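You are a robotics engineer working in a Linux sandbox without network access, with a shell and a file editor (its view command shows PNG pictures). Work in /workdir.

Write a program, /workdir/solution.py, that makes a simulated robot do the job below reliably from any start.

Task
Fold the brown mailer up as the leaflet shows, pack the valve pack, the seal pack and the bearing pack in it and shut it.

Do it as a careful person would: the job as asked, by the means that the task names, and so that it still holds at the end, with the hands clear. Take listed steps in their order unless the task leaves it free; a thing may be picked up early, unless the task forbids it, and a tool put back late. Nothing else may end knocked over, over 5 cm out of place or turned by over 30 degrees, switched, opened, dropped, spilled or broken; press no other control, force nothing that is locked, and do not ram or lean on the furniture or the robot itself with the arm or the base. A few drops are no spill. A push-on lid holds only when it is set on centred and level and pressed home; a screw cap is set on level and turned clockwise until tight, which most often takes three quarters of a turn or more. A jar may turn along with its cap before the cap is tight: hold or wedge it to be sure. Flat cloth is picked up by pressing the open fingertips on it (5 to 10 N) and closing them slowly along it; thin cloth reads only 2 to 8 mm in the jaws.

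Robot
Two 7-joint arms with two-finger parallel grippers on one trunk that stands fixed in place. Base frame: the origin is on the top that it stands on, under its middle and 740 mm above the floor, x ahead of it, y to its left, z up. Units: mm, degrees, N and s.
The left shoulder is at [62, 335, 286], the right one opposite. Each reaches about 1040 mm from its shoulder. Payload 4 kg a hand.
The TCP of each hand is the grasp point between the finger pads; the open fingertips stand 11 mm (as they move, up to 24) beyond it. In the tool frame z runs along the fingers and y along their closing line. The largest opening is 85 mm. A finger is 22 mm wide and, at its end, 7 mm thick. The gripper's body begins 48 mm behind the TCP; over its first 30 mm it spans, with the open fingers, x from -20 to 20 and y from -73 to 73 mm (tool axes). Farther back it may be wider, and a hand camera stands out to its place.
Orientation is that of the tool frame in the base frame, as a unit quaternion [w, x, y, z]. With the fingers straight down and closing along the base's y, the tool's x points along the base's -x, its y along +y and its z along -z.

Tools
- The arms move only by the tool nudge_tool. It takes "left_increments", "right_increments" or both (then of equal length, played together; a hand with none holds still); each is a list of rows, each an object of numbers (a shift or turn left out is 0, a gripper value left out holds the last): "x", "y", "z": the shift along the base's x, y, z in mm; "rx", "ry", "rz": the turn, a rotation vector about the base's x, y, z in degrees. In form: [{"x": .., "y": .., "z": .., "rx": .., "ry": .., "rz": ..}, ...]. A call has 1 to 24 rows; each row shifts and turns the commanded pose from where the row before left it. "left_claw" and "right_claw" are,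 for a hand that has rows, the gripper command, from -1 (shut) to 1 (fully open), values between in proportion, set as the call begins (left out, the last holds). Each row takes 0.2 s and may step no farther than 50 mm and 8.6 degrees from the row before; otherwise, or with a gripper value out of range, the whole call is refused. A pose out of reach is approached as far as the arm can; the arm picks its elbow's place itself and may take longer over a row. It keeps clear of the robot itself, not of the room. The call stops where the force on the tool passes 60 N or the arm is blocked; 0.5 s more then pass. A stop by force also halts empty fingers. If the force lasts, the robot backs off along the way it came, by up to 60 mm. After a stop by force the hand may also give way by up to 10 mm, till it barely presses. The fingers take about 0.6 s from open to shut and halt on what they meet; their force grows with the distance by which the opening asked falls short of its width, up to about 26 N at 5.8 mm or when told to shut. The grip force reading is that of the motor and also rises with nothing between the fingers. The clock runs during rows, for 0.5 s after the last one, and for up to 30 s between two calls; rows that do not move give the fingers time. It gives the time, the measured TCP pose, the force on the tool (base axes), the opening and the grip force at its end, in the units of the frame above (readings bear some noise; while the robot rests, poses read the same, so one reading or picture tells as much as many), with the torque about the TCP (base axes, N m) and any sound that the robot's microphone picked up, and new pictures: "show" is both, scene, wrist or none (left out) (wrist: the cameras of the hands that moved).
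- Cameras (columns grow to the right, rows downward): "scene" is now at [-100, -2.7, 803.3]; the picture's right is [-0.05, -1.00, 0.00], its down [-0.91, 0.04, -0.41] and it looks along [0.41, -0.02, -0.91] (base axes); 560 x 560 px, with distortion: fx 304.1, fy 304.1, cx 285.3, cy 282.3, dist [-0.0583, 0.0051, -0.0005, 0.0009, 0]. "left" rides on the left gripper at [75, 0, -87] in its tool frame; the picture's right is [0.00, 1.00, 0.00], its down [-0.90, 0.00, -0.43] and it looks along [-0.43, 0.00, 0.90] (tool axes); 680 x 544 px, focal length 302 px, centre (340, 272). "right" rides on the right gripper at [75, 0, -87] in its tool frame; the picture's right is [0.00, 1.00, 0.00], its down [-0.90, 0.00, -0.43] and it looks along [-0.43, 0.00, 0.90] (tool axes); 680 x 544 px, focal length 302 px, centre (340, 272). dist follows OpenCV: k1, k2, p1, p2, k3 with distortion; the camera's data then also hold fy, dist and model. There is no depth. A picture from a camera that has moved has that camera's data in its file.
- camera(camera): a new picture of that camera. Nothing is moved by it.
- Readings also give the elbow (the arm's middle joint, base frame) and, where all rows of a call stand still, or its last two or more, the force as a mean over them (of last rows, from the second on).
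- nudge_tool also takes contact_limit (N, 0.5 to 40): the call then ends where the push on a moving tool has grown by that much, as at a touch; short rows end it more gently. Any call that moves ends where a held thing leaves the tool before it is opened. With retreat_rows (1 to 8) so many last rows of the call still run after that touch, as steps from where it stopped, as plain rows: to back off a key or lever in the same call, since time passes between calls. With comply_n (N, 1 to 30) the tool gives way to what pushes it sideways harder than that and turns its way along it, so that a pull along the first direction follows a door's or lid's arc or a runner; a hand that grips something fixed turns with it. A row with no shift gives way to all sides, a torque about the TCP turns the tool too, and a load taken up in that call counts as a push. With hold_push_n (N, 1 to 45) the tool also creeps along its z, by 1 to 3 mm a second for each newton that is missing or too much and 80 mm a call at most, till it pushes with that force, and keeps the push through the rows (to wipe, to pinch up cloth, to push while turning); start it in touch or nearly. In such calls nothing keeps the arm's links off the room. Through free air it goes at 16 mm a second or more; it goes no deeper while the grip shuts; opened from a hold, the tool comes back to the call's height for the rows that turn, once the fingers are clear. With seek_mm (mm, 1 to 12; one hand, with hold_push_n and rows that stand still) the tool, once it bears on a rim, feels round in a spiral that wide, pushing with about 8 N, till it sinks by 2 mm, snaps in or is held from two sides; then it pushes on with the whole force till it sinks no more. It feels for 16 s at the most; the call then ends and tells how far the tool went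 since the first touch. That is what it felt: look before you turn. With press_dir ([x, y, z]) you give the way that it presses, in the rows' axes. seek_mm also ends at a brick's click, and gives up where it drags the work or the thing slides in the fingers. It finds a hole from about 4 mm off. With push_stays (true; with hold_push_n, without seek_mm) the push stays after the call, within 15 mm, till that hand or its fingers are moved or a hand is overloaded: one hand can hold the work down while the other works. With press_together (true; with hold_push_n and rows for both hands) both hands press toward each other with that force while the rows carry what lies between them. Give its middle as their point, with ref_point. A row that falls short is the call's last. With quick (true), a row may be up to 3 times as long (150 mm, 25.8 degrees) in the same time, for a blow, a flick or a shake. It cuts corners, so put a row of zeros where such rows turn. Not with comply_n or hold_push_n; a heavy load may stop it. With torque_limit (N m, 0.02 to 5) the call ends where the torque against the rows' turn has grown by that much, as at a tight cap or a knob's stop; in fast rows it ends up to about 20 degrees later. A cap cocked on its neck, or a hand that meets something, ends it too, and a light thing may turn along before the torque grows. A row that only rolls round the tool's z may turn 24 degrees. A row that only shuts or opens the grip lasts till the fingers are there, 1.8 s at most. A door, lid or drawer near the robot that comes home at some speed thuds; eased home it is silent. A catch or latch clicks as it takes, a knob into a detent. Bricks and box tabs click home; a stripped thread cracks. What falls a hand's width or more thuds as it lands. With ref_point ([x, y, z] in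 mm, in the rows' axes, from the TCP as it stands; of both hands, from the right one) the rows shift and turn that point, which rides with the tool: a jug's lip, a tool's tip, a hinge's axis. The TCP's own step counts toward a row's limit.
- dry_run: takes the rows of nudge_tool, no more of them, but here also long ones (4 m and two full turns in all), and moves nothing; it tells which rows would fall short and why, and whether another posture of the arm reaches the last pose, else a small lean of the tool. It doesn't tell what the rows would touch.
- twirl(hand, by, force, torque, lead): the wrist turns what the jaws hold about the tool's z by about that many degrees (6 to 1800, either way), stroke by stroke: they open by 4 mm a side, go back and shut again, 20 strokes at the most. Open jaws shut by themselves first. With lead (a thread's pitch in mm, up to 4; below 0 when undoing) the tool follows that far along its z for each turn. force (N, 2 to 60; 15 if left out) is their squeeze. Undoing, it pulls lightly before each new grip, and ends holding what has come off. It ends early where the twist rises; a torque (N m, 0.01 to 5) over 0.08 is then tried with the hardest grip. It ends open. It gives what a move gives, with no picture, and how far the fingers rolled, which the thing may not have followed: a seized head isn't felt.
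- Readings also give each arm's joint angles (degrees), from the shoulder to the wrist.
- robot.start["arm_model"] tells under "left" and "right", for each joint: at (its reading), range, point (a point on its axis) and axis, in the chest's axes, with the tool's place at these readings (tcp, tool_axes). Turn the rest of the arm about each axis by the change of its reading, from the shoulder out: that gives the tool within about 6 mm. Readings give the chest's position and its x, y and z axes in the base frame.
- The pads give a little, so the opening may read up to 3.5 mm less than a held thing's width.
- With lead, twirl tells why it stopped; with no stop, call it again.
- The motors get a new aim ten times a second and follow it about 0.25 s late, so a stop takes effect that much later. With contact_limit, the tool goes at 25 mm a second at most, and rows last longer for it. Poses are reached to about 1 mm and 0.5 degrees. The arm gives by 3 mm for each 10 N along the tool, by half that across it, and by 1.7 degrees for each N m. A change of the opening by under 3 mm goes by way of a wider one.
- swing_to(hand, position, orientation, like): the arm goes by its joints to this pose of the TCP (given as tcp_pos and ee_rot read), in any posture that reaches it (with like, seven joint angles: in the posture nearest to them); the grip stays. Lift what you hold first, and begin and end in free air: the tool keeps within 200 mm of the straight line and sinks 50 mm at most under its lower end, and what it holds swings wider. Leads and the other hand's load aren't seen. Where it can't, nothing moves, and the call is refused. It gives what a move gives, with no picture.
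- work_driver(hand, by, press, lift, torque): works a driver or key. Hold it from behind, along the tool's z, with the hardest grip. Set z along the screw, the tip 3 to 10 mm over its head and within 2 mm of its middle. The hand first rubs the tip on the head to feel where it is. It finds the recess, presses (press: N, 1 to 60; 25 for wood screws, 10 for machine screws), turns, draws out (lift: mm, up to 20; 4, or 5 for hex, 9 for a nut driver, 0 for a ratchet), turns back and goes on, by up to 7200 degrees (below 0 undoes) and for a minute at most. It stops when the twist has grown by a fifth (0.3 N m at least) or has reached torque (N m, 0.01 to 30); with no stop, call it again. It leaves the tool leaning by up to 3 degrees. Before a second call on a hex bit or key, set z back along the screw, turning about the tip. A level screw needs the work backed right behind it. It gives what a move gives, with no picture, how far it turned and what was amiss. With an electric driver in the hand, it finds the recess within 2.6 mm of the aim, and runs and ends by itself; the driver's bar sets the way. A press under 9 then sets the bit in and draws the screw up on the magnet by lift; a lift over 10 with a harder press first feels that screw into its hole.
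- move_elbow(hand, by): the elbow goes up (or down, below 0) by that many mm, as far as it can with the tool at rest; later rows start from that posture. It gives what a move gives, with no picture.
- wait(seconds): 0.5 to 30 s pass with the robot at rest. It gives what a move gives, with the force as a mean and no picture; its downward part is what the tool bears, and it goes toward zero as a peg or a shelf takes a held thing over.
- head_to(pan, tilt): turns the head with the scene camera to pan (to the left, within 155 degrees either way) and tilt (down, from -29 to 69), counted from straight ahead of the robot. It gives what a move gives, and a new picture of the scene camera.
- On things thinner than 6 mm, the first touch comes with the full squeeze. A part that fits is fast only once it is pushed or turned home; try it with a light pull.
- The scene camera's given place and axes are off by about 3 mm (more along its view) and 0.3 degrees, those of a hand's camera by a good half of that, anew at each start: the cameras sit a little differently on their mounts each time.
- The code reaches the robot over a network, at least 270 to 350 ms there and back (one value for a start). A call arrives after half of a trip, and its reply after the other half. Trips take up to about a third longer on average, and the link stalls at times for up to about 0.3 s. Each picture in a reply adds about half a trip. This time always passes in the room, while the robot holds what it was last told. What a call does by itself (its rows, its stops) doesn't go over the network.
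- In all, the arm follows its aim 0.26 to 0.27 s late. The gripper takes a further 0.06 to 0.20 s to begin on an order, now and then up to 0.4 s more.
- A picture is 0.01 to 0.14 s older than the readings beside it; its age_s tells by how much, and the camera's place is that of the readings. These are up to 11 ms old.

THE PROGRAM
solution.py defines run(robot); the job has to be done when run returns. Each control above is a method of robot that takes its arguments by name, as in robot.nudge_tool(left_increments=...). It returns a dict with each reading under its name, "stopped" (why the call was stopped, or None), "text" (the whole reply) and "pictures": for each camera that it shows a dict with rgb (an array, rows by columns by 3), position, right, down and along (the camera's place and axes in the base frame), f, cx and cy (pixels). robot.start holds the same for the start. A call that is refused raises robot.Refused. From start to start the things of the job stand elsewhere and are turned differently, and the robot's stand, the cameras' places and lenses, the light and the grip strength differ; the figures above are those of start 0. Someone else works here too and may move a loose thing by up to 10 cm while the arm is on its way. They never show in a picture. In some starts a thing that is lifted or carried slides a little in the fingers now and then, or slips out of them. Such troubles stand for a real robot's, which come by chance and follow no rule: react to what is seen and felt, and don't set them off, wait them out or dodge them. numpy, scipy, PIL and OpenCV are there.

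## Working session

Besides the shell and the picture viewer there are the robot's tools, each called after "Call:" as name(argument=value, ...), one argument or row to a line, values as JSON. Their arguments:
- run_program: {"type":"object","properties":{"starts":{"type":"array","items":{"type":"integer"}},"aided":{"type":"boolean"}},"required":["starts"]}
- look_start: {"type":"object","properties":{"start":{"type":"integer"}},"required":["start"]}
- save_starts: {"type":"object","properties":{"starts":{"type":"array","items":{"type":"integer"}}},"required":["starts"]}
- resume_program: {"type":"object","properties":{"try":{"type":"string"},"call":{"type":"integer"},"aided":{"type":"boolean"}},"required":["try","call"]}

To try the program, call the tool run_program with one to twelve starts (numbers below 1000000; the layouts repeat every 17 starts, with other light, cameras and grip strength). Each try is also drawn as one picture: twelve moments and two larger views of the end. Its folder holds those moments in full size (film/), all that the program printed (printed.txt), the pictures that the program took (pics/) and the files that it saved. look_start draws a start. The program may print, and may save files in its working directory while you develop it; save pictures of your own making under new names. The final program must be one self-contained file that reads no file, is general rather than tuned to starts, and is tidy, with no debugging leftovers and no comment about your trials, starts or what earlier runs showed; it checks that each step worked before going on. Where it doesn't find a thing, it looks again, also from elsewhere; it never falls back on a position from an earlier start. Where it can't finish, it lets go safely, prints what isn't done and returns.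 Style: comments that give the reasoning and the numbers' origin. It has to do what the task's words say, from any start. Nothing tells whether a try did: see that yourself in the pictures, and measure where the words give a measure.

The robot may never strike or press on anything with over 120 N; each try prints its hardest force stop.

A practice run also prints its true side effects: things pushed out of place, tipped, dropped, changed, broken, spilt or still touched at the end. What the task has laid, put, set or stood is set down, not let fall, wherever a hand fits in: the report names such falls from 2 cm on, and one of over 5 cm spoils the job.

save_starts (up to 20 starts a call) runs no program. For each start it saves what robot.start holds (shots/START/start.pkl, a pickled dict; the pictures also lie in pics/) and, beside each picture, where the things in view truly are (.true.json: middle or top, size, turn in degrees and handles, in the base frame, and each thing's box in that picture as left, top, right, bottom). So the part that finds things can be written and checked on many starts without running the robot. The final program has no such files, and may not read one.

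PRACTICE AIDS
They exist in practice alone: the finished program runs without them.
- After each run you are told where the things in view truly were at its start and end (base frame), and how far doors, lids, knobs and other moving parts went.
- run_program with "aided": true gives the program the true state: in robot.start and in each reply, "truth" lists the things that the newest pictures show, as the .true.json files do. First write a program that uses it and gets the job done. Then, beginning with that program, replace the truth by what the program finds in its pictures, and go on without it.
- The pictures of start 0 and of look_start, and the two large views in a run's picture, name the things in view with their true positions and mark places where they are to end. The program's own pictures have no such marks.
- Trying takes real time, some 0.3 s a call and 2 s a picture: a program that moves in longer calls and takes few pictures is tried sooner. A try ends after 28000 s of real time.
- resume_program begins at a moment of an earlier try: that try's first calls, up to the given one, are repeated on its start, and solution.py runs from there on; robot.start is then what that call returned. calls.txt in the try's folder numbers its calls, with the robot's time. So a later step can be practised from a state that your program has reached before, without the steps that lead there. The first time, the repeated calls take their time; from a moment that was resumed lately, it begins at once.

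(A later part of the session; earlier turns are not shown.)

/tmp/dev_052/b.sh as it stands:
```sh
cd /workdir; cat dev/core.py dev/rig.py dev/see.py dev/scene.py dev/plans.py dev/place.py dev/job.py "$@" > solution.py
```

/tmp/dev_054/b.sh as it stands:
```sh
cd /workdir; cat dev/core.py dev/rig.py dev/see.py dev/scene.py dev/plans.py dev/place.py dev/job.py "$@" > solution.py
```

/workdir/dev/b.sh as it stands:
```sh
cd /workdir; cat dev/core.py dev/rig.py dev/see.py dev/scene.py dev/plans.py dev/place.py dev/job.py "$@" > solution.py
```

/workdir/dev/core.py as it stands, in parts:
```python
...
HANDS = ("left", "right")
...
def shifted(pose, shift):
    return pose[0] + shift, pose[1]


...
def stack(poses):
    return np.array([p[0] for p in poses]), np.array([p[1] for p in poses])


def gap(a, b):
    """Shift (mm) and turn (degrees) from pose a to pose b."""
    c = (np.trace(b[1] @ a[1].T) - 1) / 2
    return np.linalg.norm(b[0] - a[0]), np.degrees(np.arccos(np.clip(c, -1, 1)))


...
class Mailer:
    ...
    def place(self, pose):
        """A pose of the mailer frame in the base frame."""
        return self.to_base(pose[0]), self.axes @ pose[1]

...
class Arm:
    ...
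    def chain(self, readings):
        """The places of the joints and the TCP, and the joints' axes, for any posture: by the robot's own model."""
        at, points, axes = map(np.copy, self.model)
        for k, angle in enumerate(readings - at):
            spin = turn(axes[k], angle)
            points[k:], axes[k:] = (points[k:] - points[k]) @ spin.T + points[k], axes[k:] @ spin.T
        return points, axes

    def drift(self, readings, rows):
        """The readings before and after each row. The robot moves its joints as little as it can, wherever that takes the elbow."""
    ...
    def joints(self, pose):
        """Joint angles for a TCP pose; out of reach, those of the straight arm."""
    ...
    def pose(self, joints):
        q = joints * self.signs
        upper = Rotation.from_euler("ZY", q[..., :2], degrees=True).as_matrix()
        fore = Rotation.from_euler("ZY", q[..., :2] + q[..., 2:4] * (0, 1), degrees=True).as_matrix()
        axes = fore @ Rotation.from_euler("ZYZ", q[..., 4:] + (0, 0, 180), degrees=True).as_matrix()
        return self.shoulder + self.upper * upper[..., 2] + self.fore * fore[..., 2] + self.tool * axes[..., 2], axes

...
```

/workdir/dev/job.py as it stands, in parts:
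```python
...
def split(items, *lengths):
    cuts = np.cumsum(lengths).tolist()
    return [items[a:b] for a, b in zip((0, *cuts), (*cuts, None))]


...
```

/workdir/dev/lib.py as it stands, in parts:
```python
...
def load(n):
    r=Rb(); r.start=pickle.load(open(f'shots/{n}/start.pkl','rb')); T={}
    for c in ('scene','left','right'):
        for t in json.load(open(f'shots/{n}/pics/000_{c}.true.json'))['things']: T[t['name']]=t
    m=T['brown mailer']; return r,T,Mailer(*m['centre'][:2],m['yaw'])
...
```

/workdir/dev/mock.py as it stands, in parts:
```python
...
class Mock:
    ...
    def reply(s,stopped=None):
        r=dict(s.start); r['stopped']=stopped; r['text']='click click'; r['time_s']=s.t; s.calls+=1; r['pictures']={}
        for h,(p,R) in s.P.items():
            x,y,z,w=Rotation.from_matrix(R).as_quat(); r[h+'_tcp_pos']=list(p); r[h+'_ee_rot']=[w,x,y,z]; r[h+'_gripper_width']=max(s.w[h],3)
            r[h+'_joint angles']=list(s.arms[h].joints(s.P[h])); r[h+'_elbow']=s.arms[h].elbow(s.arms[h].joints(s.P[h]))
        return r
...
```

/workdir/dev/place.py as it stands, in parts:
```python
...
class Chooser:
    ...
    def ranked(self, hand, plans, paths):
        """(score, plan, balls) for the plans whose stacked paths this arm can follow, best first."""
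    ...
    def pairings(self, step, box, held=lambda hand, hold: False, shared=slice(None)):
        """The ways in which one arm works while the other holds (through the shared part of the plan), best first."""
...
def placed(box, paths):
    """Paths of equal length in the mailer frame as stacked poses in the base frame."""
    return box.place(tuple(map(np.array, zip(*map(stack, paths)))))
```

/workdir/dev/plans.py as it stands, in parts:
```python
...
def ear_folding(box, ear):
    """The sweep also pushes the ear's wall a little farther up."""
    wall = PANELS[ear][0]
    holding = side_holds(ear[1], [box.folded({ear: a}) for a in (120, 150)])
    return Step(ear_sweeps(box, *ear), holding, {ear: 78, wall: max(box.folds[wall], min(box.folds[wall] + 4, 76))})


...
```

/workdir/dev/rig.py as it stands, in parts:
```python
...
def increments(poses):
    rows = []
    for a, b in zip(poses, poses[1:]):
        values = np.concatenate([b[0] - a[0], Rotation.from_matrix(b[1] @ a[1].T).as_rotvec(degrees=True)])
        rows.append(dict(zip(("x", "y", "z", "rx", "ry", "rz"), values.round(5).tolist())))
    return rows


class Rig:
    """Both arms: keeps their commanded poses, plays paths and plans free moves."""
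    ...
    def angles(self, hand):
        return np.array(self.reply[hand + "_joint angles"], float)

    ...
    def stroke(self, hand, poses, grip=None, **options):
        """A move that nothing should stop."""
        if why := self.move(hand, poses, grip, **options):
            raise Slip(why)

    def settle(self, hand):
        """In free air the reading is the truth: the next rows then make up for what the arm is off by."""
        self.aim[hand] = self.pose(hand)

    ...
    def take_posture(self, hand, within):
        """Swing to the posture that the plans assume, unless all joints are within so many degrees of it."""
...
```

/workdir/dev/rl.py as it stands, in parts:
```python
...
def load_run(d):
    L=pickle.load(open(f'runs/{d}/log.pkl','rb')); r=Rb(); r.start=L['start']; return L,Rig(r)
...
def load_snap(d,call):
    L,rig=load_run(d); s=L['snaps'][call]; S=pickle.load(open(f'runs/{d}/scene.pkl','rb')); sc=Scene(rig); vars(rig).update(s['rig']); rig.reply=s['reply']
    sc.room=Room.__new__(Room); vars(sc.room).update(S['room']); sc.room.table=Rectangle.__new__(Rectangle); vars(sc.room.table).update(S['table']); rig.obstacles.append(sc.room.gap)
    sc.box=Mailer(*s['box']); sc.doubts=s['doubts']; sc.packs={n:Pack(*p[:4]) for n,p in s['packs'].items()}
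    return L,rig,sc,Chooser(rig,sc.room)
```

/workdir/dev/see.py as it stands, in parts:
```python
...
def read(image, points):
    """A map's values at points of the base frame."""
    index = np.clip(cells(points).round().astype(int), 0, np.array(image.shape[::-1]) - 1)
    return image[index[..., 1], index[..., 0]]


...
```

```bash
cd /workdir; cat > dev/q45.py <<'E'
exec(open('/workdir/dev/rl.py').read())
for d,call in (('061_start115',168),('061_start107',None)):
    L,_=load_run(d); 
    if call is None: call=[k for k in L['snaps'] if k!='taken' and 165<k<175][0]
    L,rig,sc,ch=load_snap(d,call); box=sc.box; step=ear_folding(box,('back ear',-1)); print(d,call,len(step.plans))
    paths=placed(box,[p.poses for p in step.plans])
    for h in HANDS:
        for score,plan,balls in ch.ranked(h,step.plans,paths)[:9]:
            q=rig.arms[h].joints(box.place(stack(plan.poses))); a=plan.poses[0][1]
            print(h,round(score),'cost',round(plan.cost),np.round(a[:,2],2),np.round(a[:,0],1),'q5',q[[0,3,6,9,11],4].round(),'q6',q[[0,3,6,9,11],5].round())
    print([(round(w.score),w.hand) for w in ch.pairings(step,box)])
E
python3 dev/q45.py; sed -n '/^def sweeps/,/^def /p' dev/plans.py
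```

```text
061_start115 168 44
left 24 cost 4 [ 0.41  0.37 -0.83] [ 0.9 -0.2  0.4] q5 [5. 5. 5. 5. 2.] q6 [57. 60. 56. 55. 57.]
left 24 cost 4 [ 0.41  0.37 -0.83] [-0.9  0.2 -0.4] q5 [5. 5. 5. 5. 2.] q6 [57. 60. 56. 55. 57.]
left 23 cost 5 [ 0.41  0.46 -0.79] [ 0.9 -0.2  0.4] q5 [3. 3. 3. 4. 0.] q6 [63. 66. 63. 62. 64.]
left 23 cost 5 [ 0.41  0.46 -0.79] [-0.9  0.2 -0.4] q5 [3. 3. 3. 4. 0.] q6 [63. 66. 63. 62. 64.]
left 23 cost 5 [ 0.59  0.33 -0.74] [-0.8  0.2 -0.5] q5 [10. 11. 12. 13.  9.] q6 [66. 67. 61. 60. 63.]
left 23 cost 5 [ 0.59  0.33 -0.74] [ 0.8 -0.2  0.5] q5 [10. 11. 12. 13.  9.] q6 [66. 67. 61. 60. 63.]
left 23 cost 5 [ 0.41  0.37 -0.83] [ 0.9 -0.2  0.4] q5 [5. 7. 9. 9. 6.] q6 [57. 55. 44. 44. 46.]
left 22 cost 5 [ 0.41  0.37 -0.83] [-0.9  0.2 -0.4] q5 [5. 7. 9. 9. 6.] q6 [57. 55. 44. 44. 46.]
left 22 cost 6 [ 0.59  0.4  -0.7 ] [ 0.  -0.9 -0.5] q5 [ 8.  9. 11. 11.  7.] q6 [71. 72. 67. 66. 69.]
right 23 cost 4 [ 0.41  0.37 -0.83] [ 0.9 -0.2  0.4] q5 [-107.  -68.  -43.  -43.  -47.] q6 [26. 29. 40. 40. 37.]
right 23 cost 5 [ 0.41  0.46 -0.79] [ 0.9 -0.2  0.4] q5 [-103.  -70.  -48.  -48.  -52.] q6 [33. 36. 45. 46. 42.]
right 22 cost 5 [ 0.41  0.37 -0.83] [ 0.9 -0.2  0.4] q5 [-107.  -65.  -30.  -30.  -34.] q6 [26. 24. 32. 33. 28.]
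right 22 cost 4 [ 0.41  0.37 -0.83] [-0.9  0.2 -0.4] q5 [-107.  -68.  -43.  -43.  -47.] q6 [26. 29. 40. 40. 37.]
right 21 cost 5 [ 0.59  0.33 -0.74] [ 0.8 -0.2  0.5] q5 [-145. -114.  -76.  -75.  -84.] q6 [43. 31. 29. 29. 28.]
right 21 cost 5 [ 0.59  0.33 -0.74] [-0.8  0.2 -0.5] q5 [-145. -114.  -76.  -75.  -84.] q6 [43. 31. 29. 29. 28.]
right 21 cost 5 [ 0.41  0.46 -0.79] [-0.9  0.2 -0.4] q5 [-103.  -70.  -48.  -48.  -52.] q6 [33. 36. 45. 46. 42.]
right 21 cost 6 [ 0.59  0.4  -0.7 ] [ 0.  -0.9 -0.5] q5 [-136. -107.  -76.  -76.  -83.] q6 [47. 37. 36. 36. 35.]
right 21 cost 6 [ 0.59  0.4  -0.7 ] [ 0.8 -0.3  0.5] q5 [-136. -107.  -76.  -76.  -83.] q6 [48. 37. 36. 36. 35.]
[(21, 'right'), (20, 'right'), (20, 'right'), (19, 'right'), (19, 'right'), (19, 'right'), (19, 'right'), (18, 'right'), (18, 'right'), (18, 'right'), (18, 'right'), (17, 'right')]
061_start107 173 46
left 24 cost 4 [ 0.41  0.37 -0.83] [-0.9  0.2 -0.4] q5 [ 1.  2.  2.  3. -1.] q6 [57. 58. 52. 52. 54.]
left 24 cost 4 [ 0.41  0.37 -0.83] [ 0.9 -0.2  0.4] q5 [ 1.  2.  2.  3. -1.] q6 [57. 58. 52. 52. 54.]
left 23 cost 5 [ 0.41  0.46 -0.79] [ 0.9 -0.2  0.4] q5 [-2. -0.  0.  1. -3.] q6 [61. 63. 59. 58. 60.]
left 23 cost 5 [ 0.41  0.46 -0.79] [-0.9  0.2 -0.4] q5 [-2. -0.  0.  1. -3.] q6 [61. 63. 59. 58. 60.]
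left 22 cost 6 [ 0.59  0.4  -0.7 ] [ 0.8 -0.3  0.5] q5 [4. 6. 7. 8. 4.] q6 [70. 71. 64. 63. 67.]
left 21 cost 7 [ 0.59  0.33 -0.74] [ 0.8 -0.2  0.5] q5 [ 5.  8.  9. 10.  6.] q6 [66. 66. 58. 58. 61.]
left 20 cost 7 [ 0.59  0.4  -0.7 ] [ 0.  -0.9 -0.5] q5 [4. 6. 7. 8. 4.] q6 [70. 71. 64. 63. 67.]
left 20 cost 8 [ 0.59  0.33 -0.74] [ 0.  -0.9 -0.4] q5 [ 5.  8. 10. 10.  6.] q6 [66. 66. 58. 57. 61.]
left 20 cost 8 [ 0.59  0.33 -0.74] [ 0.  -0.9 -0.4] q5 [ 5.  9. 15. 15. 11.] q6 [66. 62. 49. 48. 53.]
right 23 cost 4 [ 0.41  0.37 -0.83] [ 0.9 -0.2  0.4] q5 [-115.  -75.  -47.  -46.  -51.] q6 [26. 27. 37. 37. 34.]
right 23 cost 5 [ 0.41  0.46 -0.79] [ 0.9 -0.2  0.4] q5 [-110.  -76.  -52.  -51.  -56.] q6 [33. 34. 42. 43. 40.]
right 22 cost 4 [ 0.41  0.37 -0.83] [-0.9  0.2 -0.4] q5 [-115.  -75.  -47.  -46.  -51.] q6 [26. 27. 37. 37. 34.]
right 21 cost 5 [ 0.41  0.46 -0.79] [-0.9  0.2 -0.4] q5 [-110.  -76.  -52.  -51.  -56.] q6 [33. 34. 42. 43. 40.]
right 19 cost 9 [ 0.21  0.49 -0.85] [ 1.  -0.1  0.2] q5 [-70. -59. -52. -51. -56.] q6 [33. 38. 42. 43. 40.]
right 17 cost 11 [ 0.21  0.4  -0.89] [ 1.  -0.1  0.2] q5 [-62. -53. -47. -46. -51.] q6 [28. 32. 37. 37. 34.]
right 16 cost 12 [ 0.21  0.4  -0.89] [ 1.  -0.1  0.2] q5 [-62. -48. -32. -32. -36.] q6 [28. 28. 29. 30. 26.]
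right 16 cost 11 [ 0.41  0.37 -0.83] [ 0.9 -0.2  0.4] q5 [-115.  -72.  -32.  -32.  -36.] q6 [26. 22. 29. 30. 26.]
right 16 cost 9 [ 0.21  0.49 -0.85] [-1.   0.1 -0.2] q5 [-70. -59. -52. -51. -56.] q6 [33. 38. 42. 43. 40.]
[(20, 'right'), (20, 'right'), (20, 'right'), (19, 'right'), (16, 'right'), (14, 'right'), (13, 'right'), (13, 'right'), (13, 'right'), (12, 'right'), (11, 'right'), (10, 'right'), (-40, 'left')]
def sweeps(box, flap, angles, places, leans):
    """A flap swept round by the shut fingers. Leans are (out, back) at the start and at the end, and their cost."""
    s = flap[1]
    states = [box.folded({flap: a}) for a in angles]
    clouds = [state.points(without=[flap]) for state in states]
    plans = []
    for (first, last, cost), camera in itertools.product(leans, CAMERAS):
        poses = []
        for state, place, cloud, share in zip(states, places, clouds, np.clip(np.maximum.accumulate(angles) / 110, 0, 1)):
            out, back = np.add(first, share * np.subtract(last, first))
            poses.append(against(state, flap, place, lean(s * out, back, camera)))
            if hand_gap(poses[-1], 0, cloud) < 1 or not fingers_first(poses[-1], state, flap):
                break
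        else:
            if above_table(poses, 0):
                plans.append(Plan(poses, 0, cost))
    return plans


def ear_sweeps(box, name, s):
```

```bash
cd /workdir; python3 - <<'E'
exec(open('/workdir/dev/rl.py').read())
L,rig=load_run('061_start115'); R={c:(n,k,x) for c,n,k,x in L['replies']}
pickle.dump(dict(start=R[170][2],rows=R[171][1]['right_increments'],stroke=R[184][1]['right_increments']),open('/workdir/data/x3.pkl','wb'))
print(R[172][2]['text'][:400])
E
cat > dev/x3.py <<'E'

import pickle
def run(robot):
    np.set_printoptions(precision=0,suppress=True,linewidth=200)
    d=pickle.load(open('/workdir/data/x3.pkl','rb')); rig=Rig(robot); h='right'; arm=rig.arms[h]
    for x in HANDS: rig.take_posture(x,25)
    rig.stroke('left',[shifted(rig.aim['left'],(0,150,100))])
    keep=rig.reply; rig.reply=d['start']; p=rig.pose(h); rig.reply=keep
    def swing(pose):
        q=arm.joints(pose); x,y,z,w=Rotation.from_matrix(pose[1]).as_quat().tolist(); t=rig.reply['time_s']; a=rig.angles(h)
        dev=[np.linalg.norm(arm.chain(a+(q-a)*s)[0][7]-(1-s)*arm.chain(a)[0][7]-s*arm.chain(q)[0][7]) for s in (.25,.5,.75)]
        try: rig.reply=robot.swing_to(hand=h,position=pose[0].tolist(),orientation=[w,x,y,z],like=q.tolist())
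        except robot.Refused as e: print('refused',e); return
        rig.settle(h); print('swing',pose[0],a,'->',rig.angles(h),'plan',q,'dev',round(max(dev)),'t',round(rig.reply['time_s']-t,1),'off',np.round(gap(pose,rig.pose(h)),1),rig.reply['stopped'],rig.reply['text'][:60].split('\n')[0])
    swing(shifted(p,230*W)); rig.stroke(h,[p]); swing(p)
    path=[p]
    for r in d['rows']:
        v=np.array(list(r.values())); path.append((path[-1][0]+v[:3],Rotation.from_rotvec(v[3:],degrees=True).as_matrix()@path[-1][1]))
    for a,b in ((1,18),(18,20),(20,22),(22,25)):
        print('pred',arm.drift(rig.angles(h),increments([rig.aim[h],*path[a:b]]))[-1]); rig.stroke(h,path[a:b]); swing(path[b-1])
    path=path[-1:]
    for r in d['stroke']:
        v=np.array(list(r.values())); path.append((path[-1][0]+v[:3],Rotation.from_rotvec(v[3:],degrees=True).as_matrix()@path[-1][1]))
    print('pred',arm.drift(rig.angles(h),increments(path))[-1]); rig.stroke(h,path[1:]); swing(path[-1])
E
sh dev/b.sh dev/x3.py
```

```text
time_s: 358.1
left_tcp_pos: [381.7, 305.4, 40.1]
left_ee_rot: [0.055, 0.834, 0.542, -0.083]
left_contact_force: [-0.4, 0.0, 0.1]
left_torque: [-0.02, 0.01, -0.02]
left_gripper_width: 0.1
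left_gripper_force: 23.5
left_joint angles: [-4.1, 33.6, 1.9, 125.1, -23.2, 29.0, -39.3]
left_elbow: [292.0, 353.6, 633.5]
right_tcp_pos: [181.4, 123.6, 55.2]
right_ee_rot: [-0.282, 0.827, 0.483, 0.059]
right_cont
```

Call:
run_program(
  starts=[115],
)

```text
start 115: the program ran to its end; ended at 30 s after 15 calls; force stops 0; side effects: none; picture: runs/062_start115/film.png
truly, at the start (base frame, mm): brown mailer middle [244.0, 449.0, 2.0], turned -147.0 degrees; valve pack middle [528.0, 603.0, 10.0], turned -179.0 degrees; brown mailer inside top [246.0, 446.0, 3.0], turned -147.0 degrees; seal pack middle [533.0, 455.0, 9.0], turned 157.0 degrees; bearing pack middle [167.0, 127.0, 9.0], turned -71.0 degrees; leaflet middle [591.0, 112.0, 133.0], turned -123.0 degrees; brown mailer tuck flap middle [399.0, 208.0, 2.0], turned to -0.0 degrees (shut 90.0, open 0.0); brown mailer left inner wall middle [420.0, 562.0, 2.0], turned to 0.0 degrees (shut 90.0, open 0.0); brown mailer left wall top middle [391.0, 544.0, 2.0], turned to 0.0 degrees (shut 90.0, open 0.0); brown mailer left outer wall middle [361.0, 525.0, 2.0], turned to 0.0 degrees (shut 90.0, open 0.0); brown mailer right lid wing middle [248.0, 219.0, 2.0], turned to 0.0 degrees (shut 90.0, open 0.0); brown mailer left back ear middle [409.0, 441.0, 2.0], turned to 0.0 degrees (shut 90.0, open 0.0); brown mailer left front ear middle [305.0, 604.0, 2.0], turned to -0.0 degrees (shut 90.0, open 0.0); brown mailer lid middle [349.0, 286.0, 2.0], turned to -0.0 degrees (shut 90.0, open 0.0); brown mailer left lid wing middle [451.0, 350.0, 2.0], turned to 0.0 degrees (shut 90.0, open 0.0); brown mailer back wall middle [297.0, 367.0, 2.0], turned to -0.0 degrees (shut 90.0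, open 0.0)
truly, at the end (base frame, mm): brown mailer middle [244.0, 449.0, 2.0], turned -147.0 degrees; valve pack middle [528.0, 603.0, 10.0], turned -179.0 degrees; brown mailer inside top [246.0, 446.0, 3.0], turned -147.0 degrees; seal pack middle [533.0, 455.0, 9.0], turned 157.0 degrees; bearing pack middle [167.0, 127.0, 9.0], turned -71.0 degrees; brown mailer right lid wing middle [248.0, 219.0, 2.0], turned to 0.0 degrees (shut 90.0, open 0.0); brown mailer tuck flap middle [399.0, 208.0, 2.0], turned to -0.0 degrees (shut 90.0, open 0.0); brown mailer lid middle [349.0, 286.0, 2.0], turned to -0.0 degrees (shut 90.0, open 0.0); brown mailer right back ear middle [182.0, 295.0, 2.0], turned to 0.0 degrees (shut 90.0, open 0.0); brown mailer back wall middle [297.0, 367.0, 2.0], turned to -0.0 degrees (shut 90.0, open 0.0); brown mailer left lid wing middle [451.0, 350.0, 2.0], turned to 0.0 degrees (shut 90.0, open 0.0); brown mailer right outer wall middle [126.0, 374.0, 2.0], turned to 0.0 degrees (shut 90.0, open 0.0); brown mailer right wall top middle [97.0, 355.0, 2.0], turned to 0.0 degrees (shut 90.0, open 0.0); brown mailer right inner wall middle [68.0, 336.0, 2.0], turned to 0.0 degrees (shut 90.0, open 0.0); brown mailer left back ear middle [409.0, 441.0, 2.0], turned to 0.0 degrees (shut 90.0, open 0.0); leaflet middle [591.0, 112.0, 133.0], turned -123.0 degrees
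truly, parts that move: brown mailer tuck flap turns from 90 (shut) to 0 (open) degrees: -0 at the start, -0 to -0 on the way, -0 at the end; brown mailer left inner wall turns from 90 (shut) to 0 (open) degrees: 0 at the start, 0 to 0 on the way, 0 at the end; brown mailer left wall top turns from 90 (shut) to 0 (open) degrees: 0 at the start, 0 to 0 on the way, 0 at the end; brown mailer left outer wall turns from 90 (shut) to 0 (open) degrees: 0 at the start, 0 to 0 on the way, 0 at the end; brown mailer right lid wing turns from 90 (shut) to 0 (open) degrees: 0 at the start, 0 to 0 on the way, 0 at the end; brown mailer left back ear turns from 90 (shut) to 0 (open) degrees: 0 at the start, 0 to 0 on the way, 0 at the end; brown mailer left front ear turns from 90 (shut) to 0 (open) degrees: -0 at the start, -0 to -0 on the way, -0 at the end; brown mailer lid turns from 90 (shut) to 0 (open) degrees: -0 at the start, -0 to -0 on the way, -0 at the end
swing [329. 186. 269.] [ 47.  23.   0.  87.  -0.  70. 134.] -> [62. 40.  0. 56.  0. 84. 94.] plan [62. 40. -0. 56. -0. 84. 94.] dev 13 t 3.0 off [0. 0.] None time_s: 8.0
swing [329. 186.  39.] [62. 52. -1. 76.  0. 51. 94.] -> [62. 52. -1. 76.  0. 51. 94.] plan [62. 52. -0. 76. -0. 52. 94.] dev 0 t 1.1 off [0. 0.] None time_s: 11.1
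pred [ 53.  19.  -2. 114. -45.  39.  56.]
swing [198. 121. 205.] [ 52.  20.  -4. 114. -45.  39.  58.] -> [ 52.  20.  -4. 114. -45.  38.  57.] plan [ 56.  19.  -0. 114. -46.  39.  58.] dev 0 t 1.0 off [1. 0.] None time_s: 16.3
pred [ 52.  16.  -3. 121. -51.  34.  52.]
swing [193. 100. 202.] [ 52.  16.  -3. 121. -51.  34.  52.] -> [ 52.  16.  -3. 120. -51.  34.  51.] plan [ 55.  16.  -0. 121. -53.  35.  53.] dev 0 t 1.0 off [1. 0.] None time_s: 18.6
pred [ 49.  21.  -7. 126. -64.  26.  62.]
swing [192.  92. 159.] [ 42.  21. -15. 126. -60.  24.  60.] -> [ 53.  20.  -2. 126. -66.  28.  65.] plan [ 54.  20.  -0. 126. -67.  29.  66.] dev 2 t 1.7 off [1. 0.] None time_s: 21.5
pred [  53.   38.   -7.  127. -110.   21.  110.]
swing [182. 123.  55.] [  54.   38.   -6.  127. -109.   22.  109.] -> [  60.   38.    1.  127. -107.   27.  106.] plan [  59.   38.   -0.  127. -107.   26.  106.] dev 0 t 1.3 off [1. 0.] None time_s: 24.7
pred [ 62.  47.  15.  95. -51.  46.  50.]
swing [280. 183.  56.] [ 61.  47.  14.  94. -53.  47.  51.] -> [ 53.  47.  -0.  93. -41.  41.  43.] plan [ 53.  47.  -0.  94. -42.  40.  43.] dev 3 t 1.7 off [0. 0.] None time_s: 29.5
```

```bash
cd /workdir && wc -l dev/*.py | tail -80 && cat dev/b.sh && cat dev/sub.py
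```

```text
    19 dev/grip.py
   607 dev/job.py
   305 dev/job_old.py
    42 dev/kin.py
    25 dev/lay.py
    19 dev/lib.py
    20 dev/lib2.py
     3 dev/mkreh.py
    80 dev/mock.py
     8 dev/p1.py
     9 dev/p2.py
    10 dev/p3.py
   249 dev/place.py
   528 dev/plans.py
     9 dev/q1.py
    14 dev/q10.py
    10 dev/q11.py
    14 dev/q12.py
    11 dev/q13.py
    15 dev/q14.py
    16 dev/q15.py
    13 dev/q2.py
    34 dev/q20.py
    11 dev/q21.py
    12 dev/q22.py
    12 dev/q23.py
    14 dev/q24.py
     6 dev/q25.py
    11 dev/q26.py
    20 dev/q27.py
     9 dev/q28.py
    16 dev/q29.py
    22 dev/q3.py
    22 dev/q30.py
    16 dev/q31.py
     6 dev/q32.py
    15 dev/q33.py
    15 dev/q34.py
    20 dev/q35.py
    10 dev/q36.py
     3 dev/q37.py
    23 dev/q38.py
    19 dev/q39.py
     9 dev/q4.py
    17 dev/q40.py
     8 dev/q41.py
    34 dev/q42.py
    12 dev/q43.py
    15 dev/q44.py
    11 dev/q45.py
     8 dev/q5.py
    23 dev/q6.py
     3 dev/q7.py
     8 dev/q8.py
     6 dev/q9.py
     2 dev/r1.py
    21 dev/rect.py
   392 dev/rig.py
    35 dev/rl.py
   164 dev/scene.py
   141 dev/scene_050.py
   485 dev/see.py
   446 dev/see_050.py
     2 dev/sub.py
    19 dev/t1.py
     9 dev/t2.py
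    16 dev/t3.py
    14 dev/t4.py
    12 dev/t5.py
    12 dev/t6.py
    10 dev/t7.py
    20 dev/top.py
    19 dev/v1.py
    13 dev/v2.py
    13 dev/v3.py
    14 dev/v4.py
    15 dev/x1.py
     4 dev/x2.py
    24 dev/x3.py
  5161 total
cd /workdir; cat dev/core.py dev/rig.py dev/see.py dev/scene.py dev/plans.py dev/place.py dev/job.py "$@" > solution.py
def sub(f,a,b,n=1):
    f='/workdir/dev/'+f+'.py'; s=open(f).read(); assert s.count(a)>=1,(f,a); assert n==0 or s.count(a)==n,(f,a,s.count(a)); open(f,'w').write(s.replace(a,b))
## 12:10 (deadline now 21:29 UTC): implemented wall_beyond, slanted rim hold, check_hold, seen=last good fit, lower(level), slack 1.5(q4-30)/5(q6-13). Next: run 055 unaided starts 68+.
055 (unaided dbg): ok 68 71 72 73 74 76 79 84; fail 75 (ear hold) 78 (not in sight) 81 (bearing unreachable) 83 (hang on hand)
```

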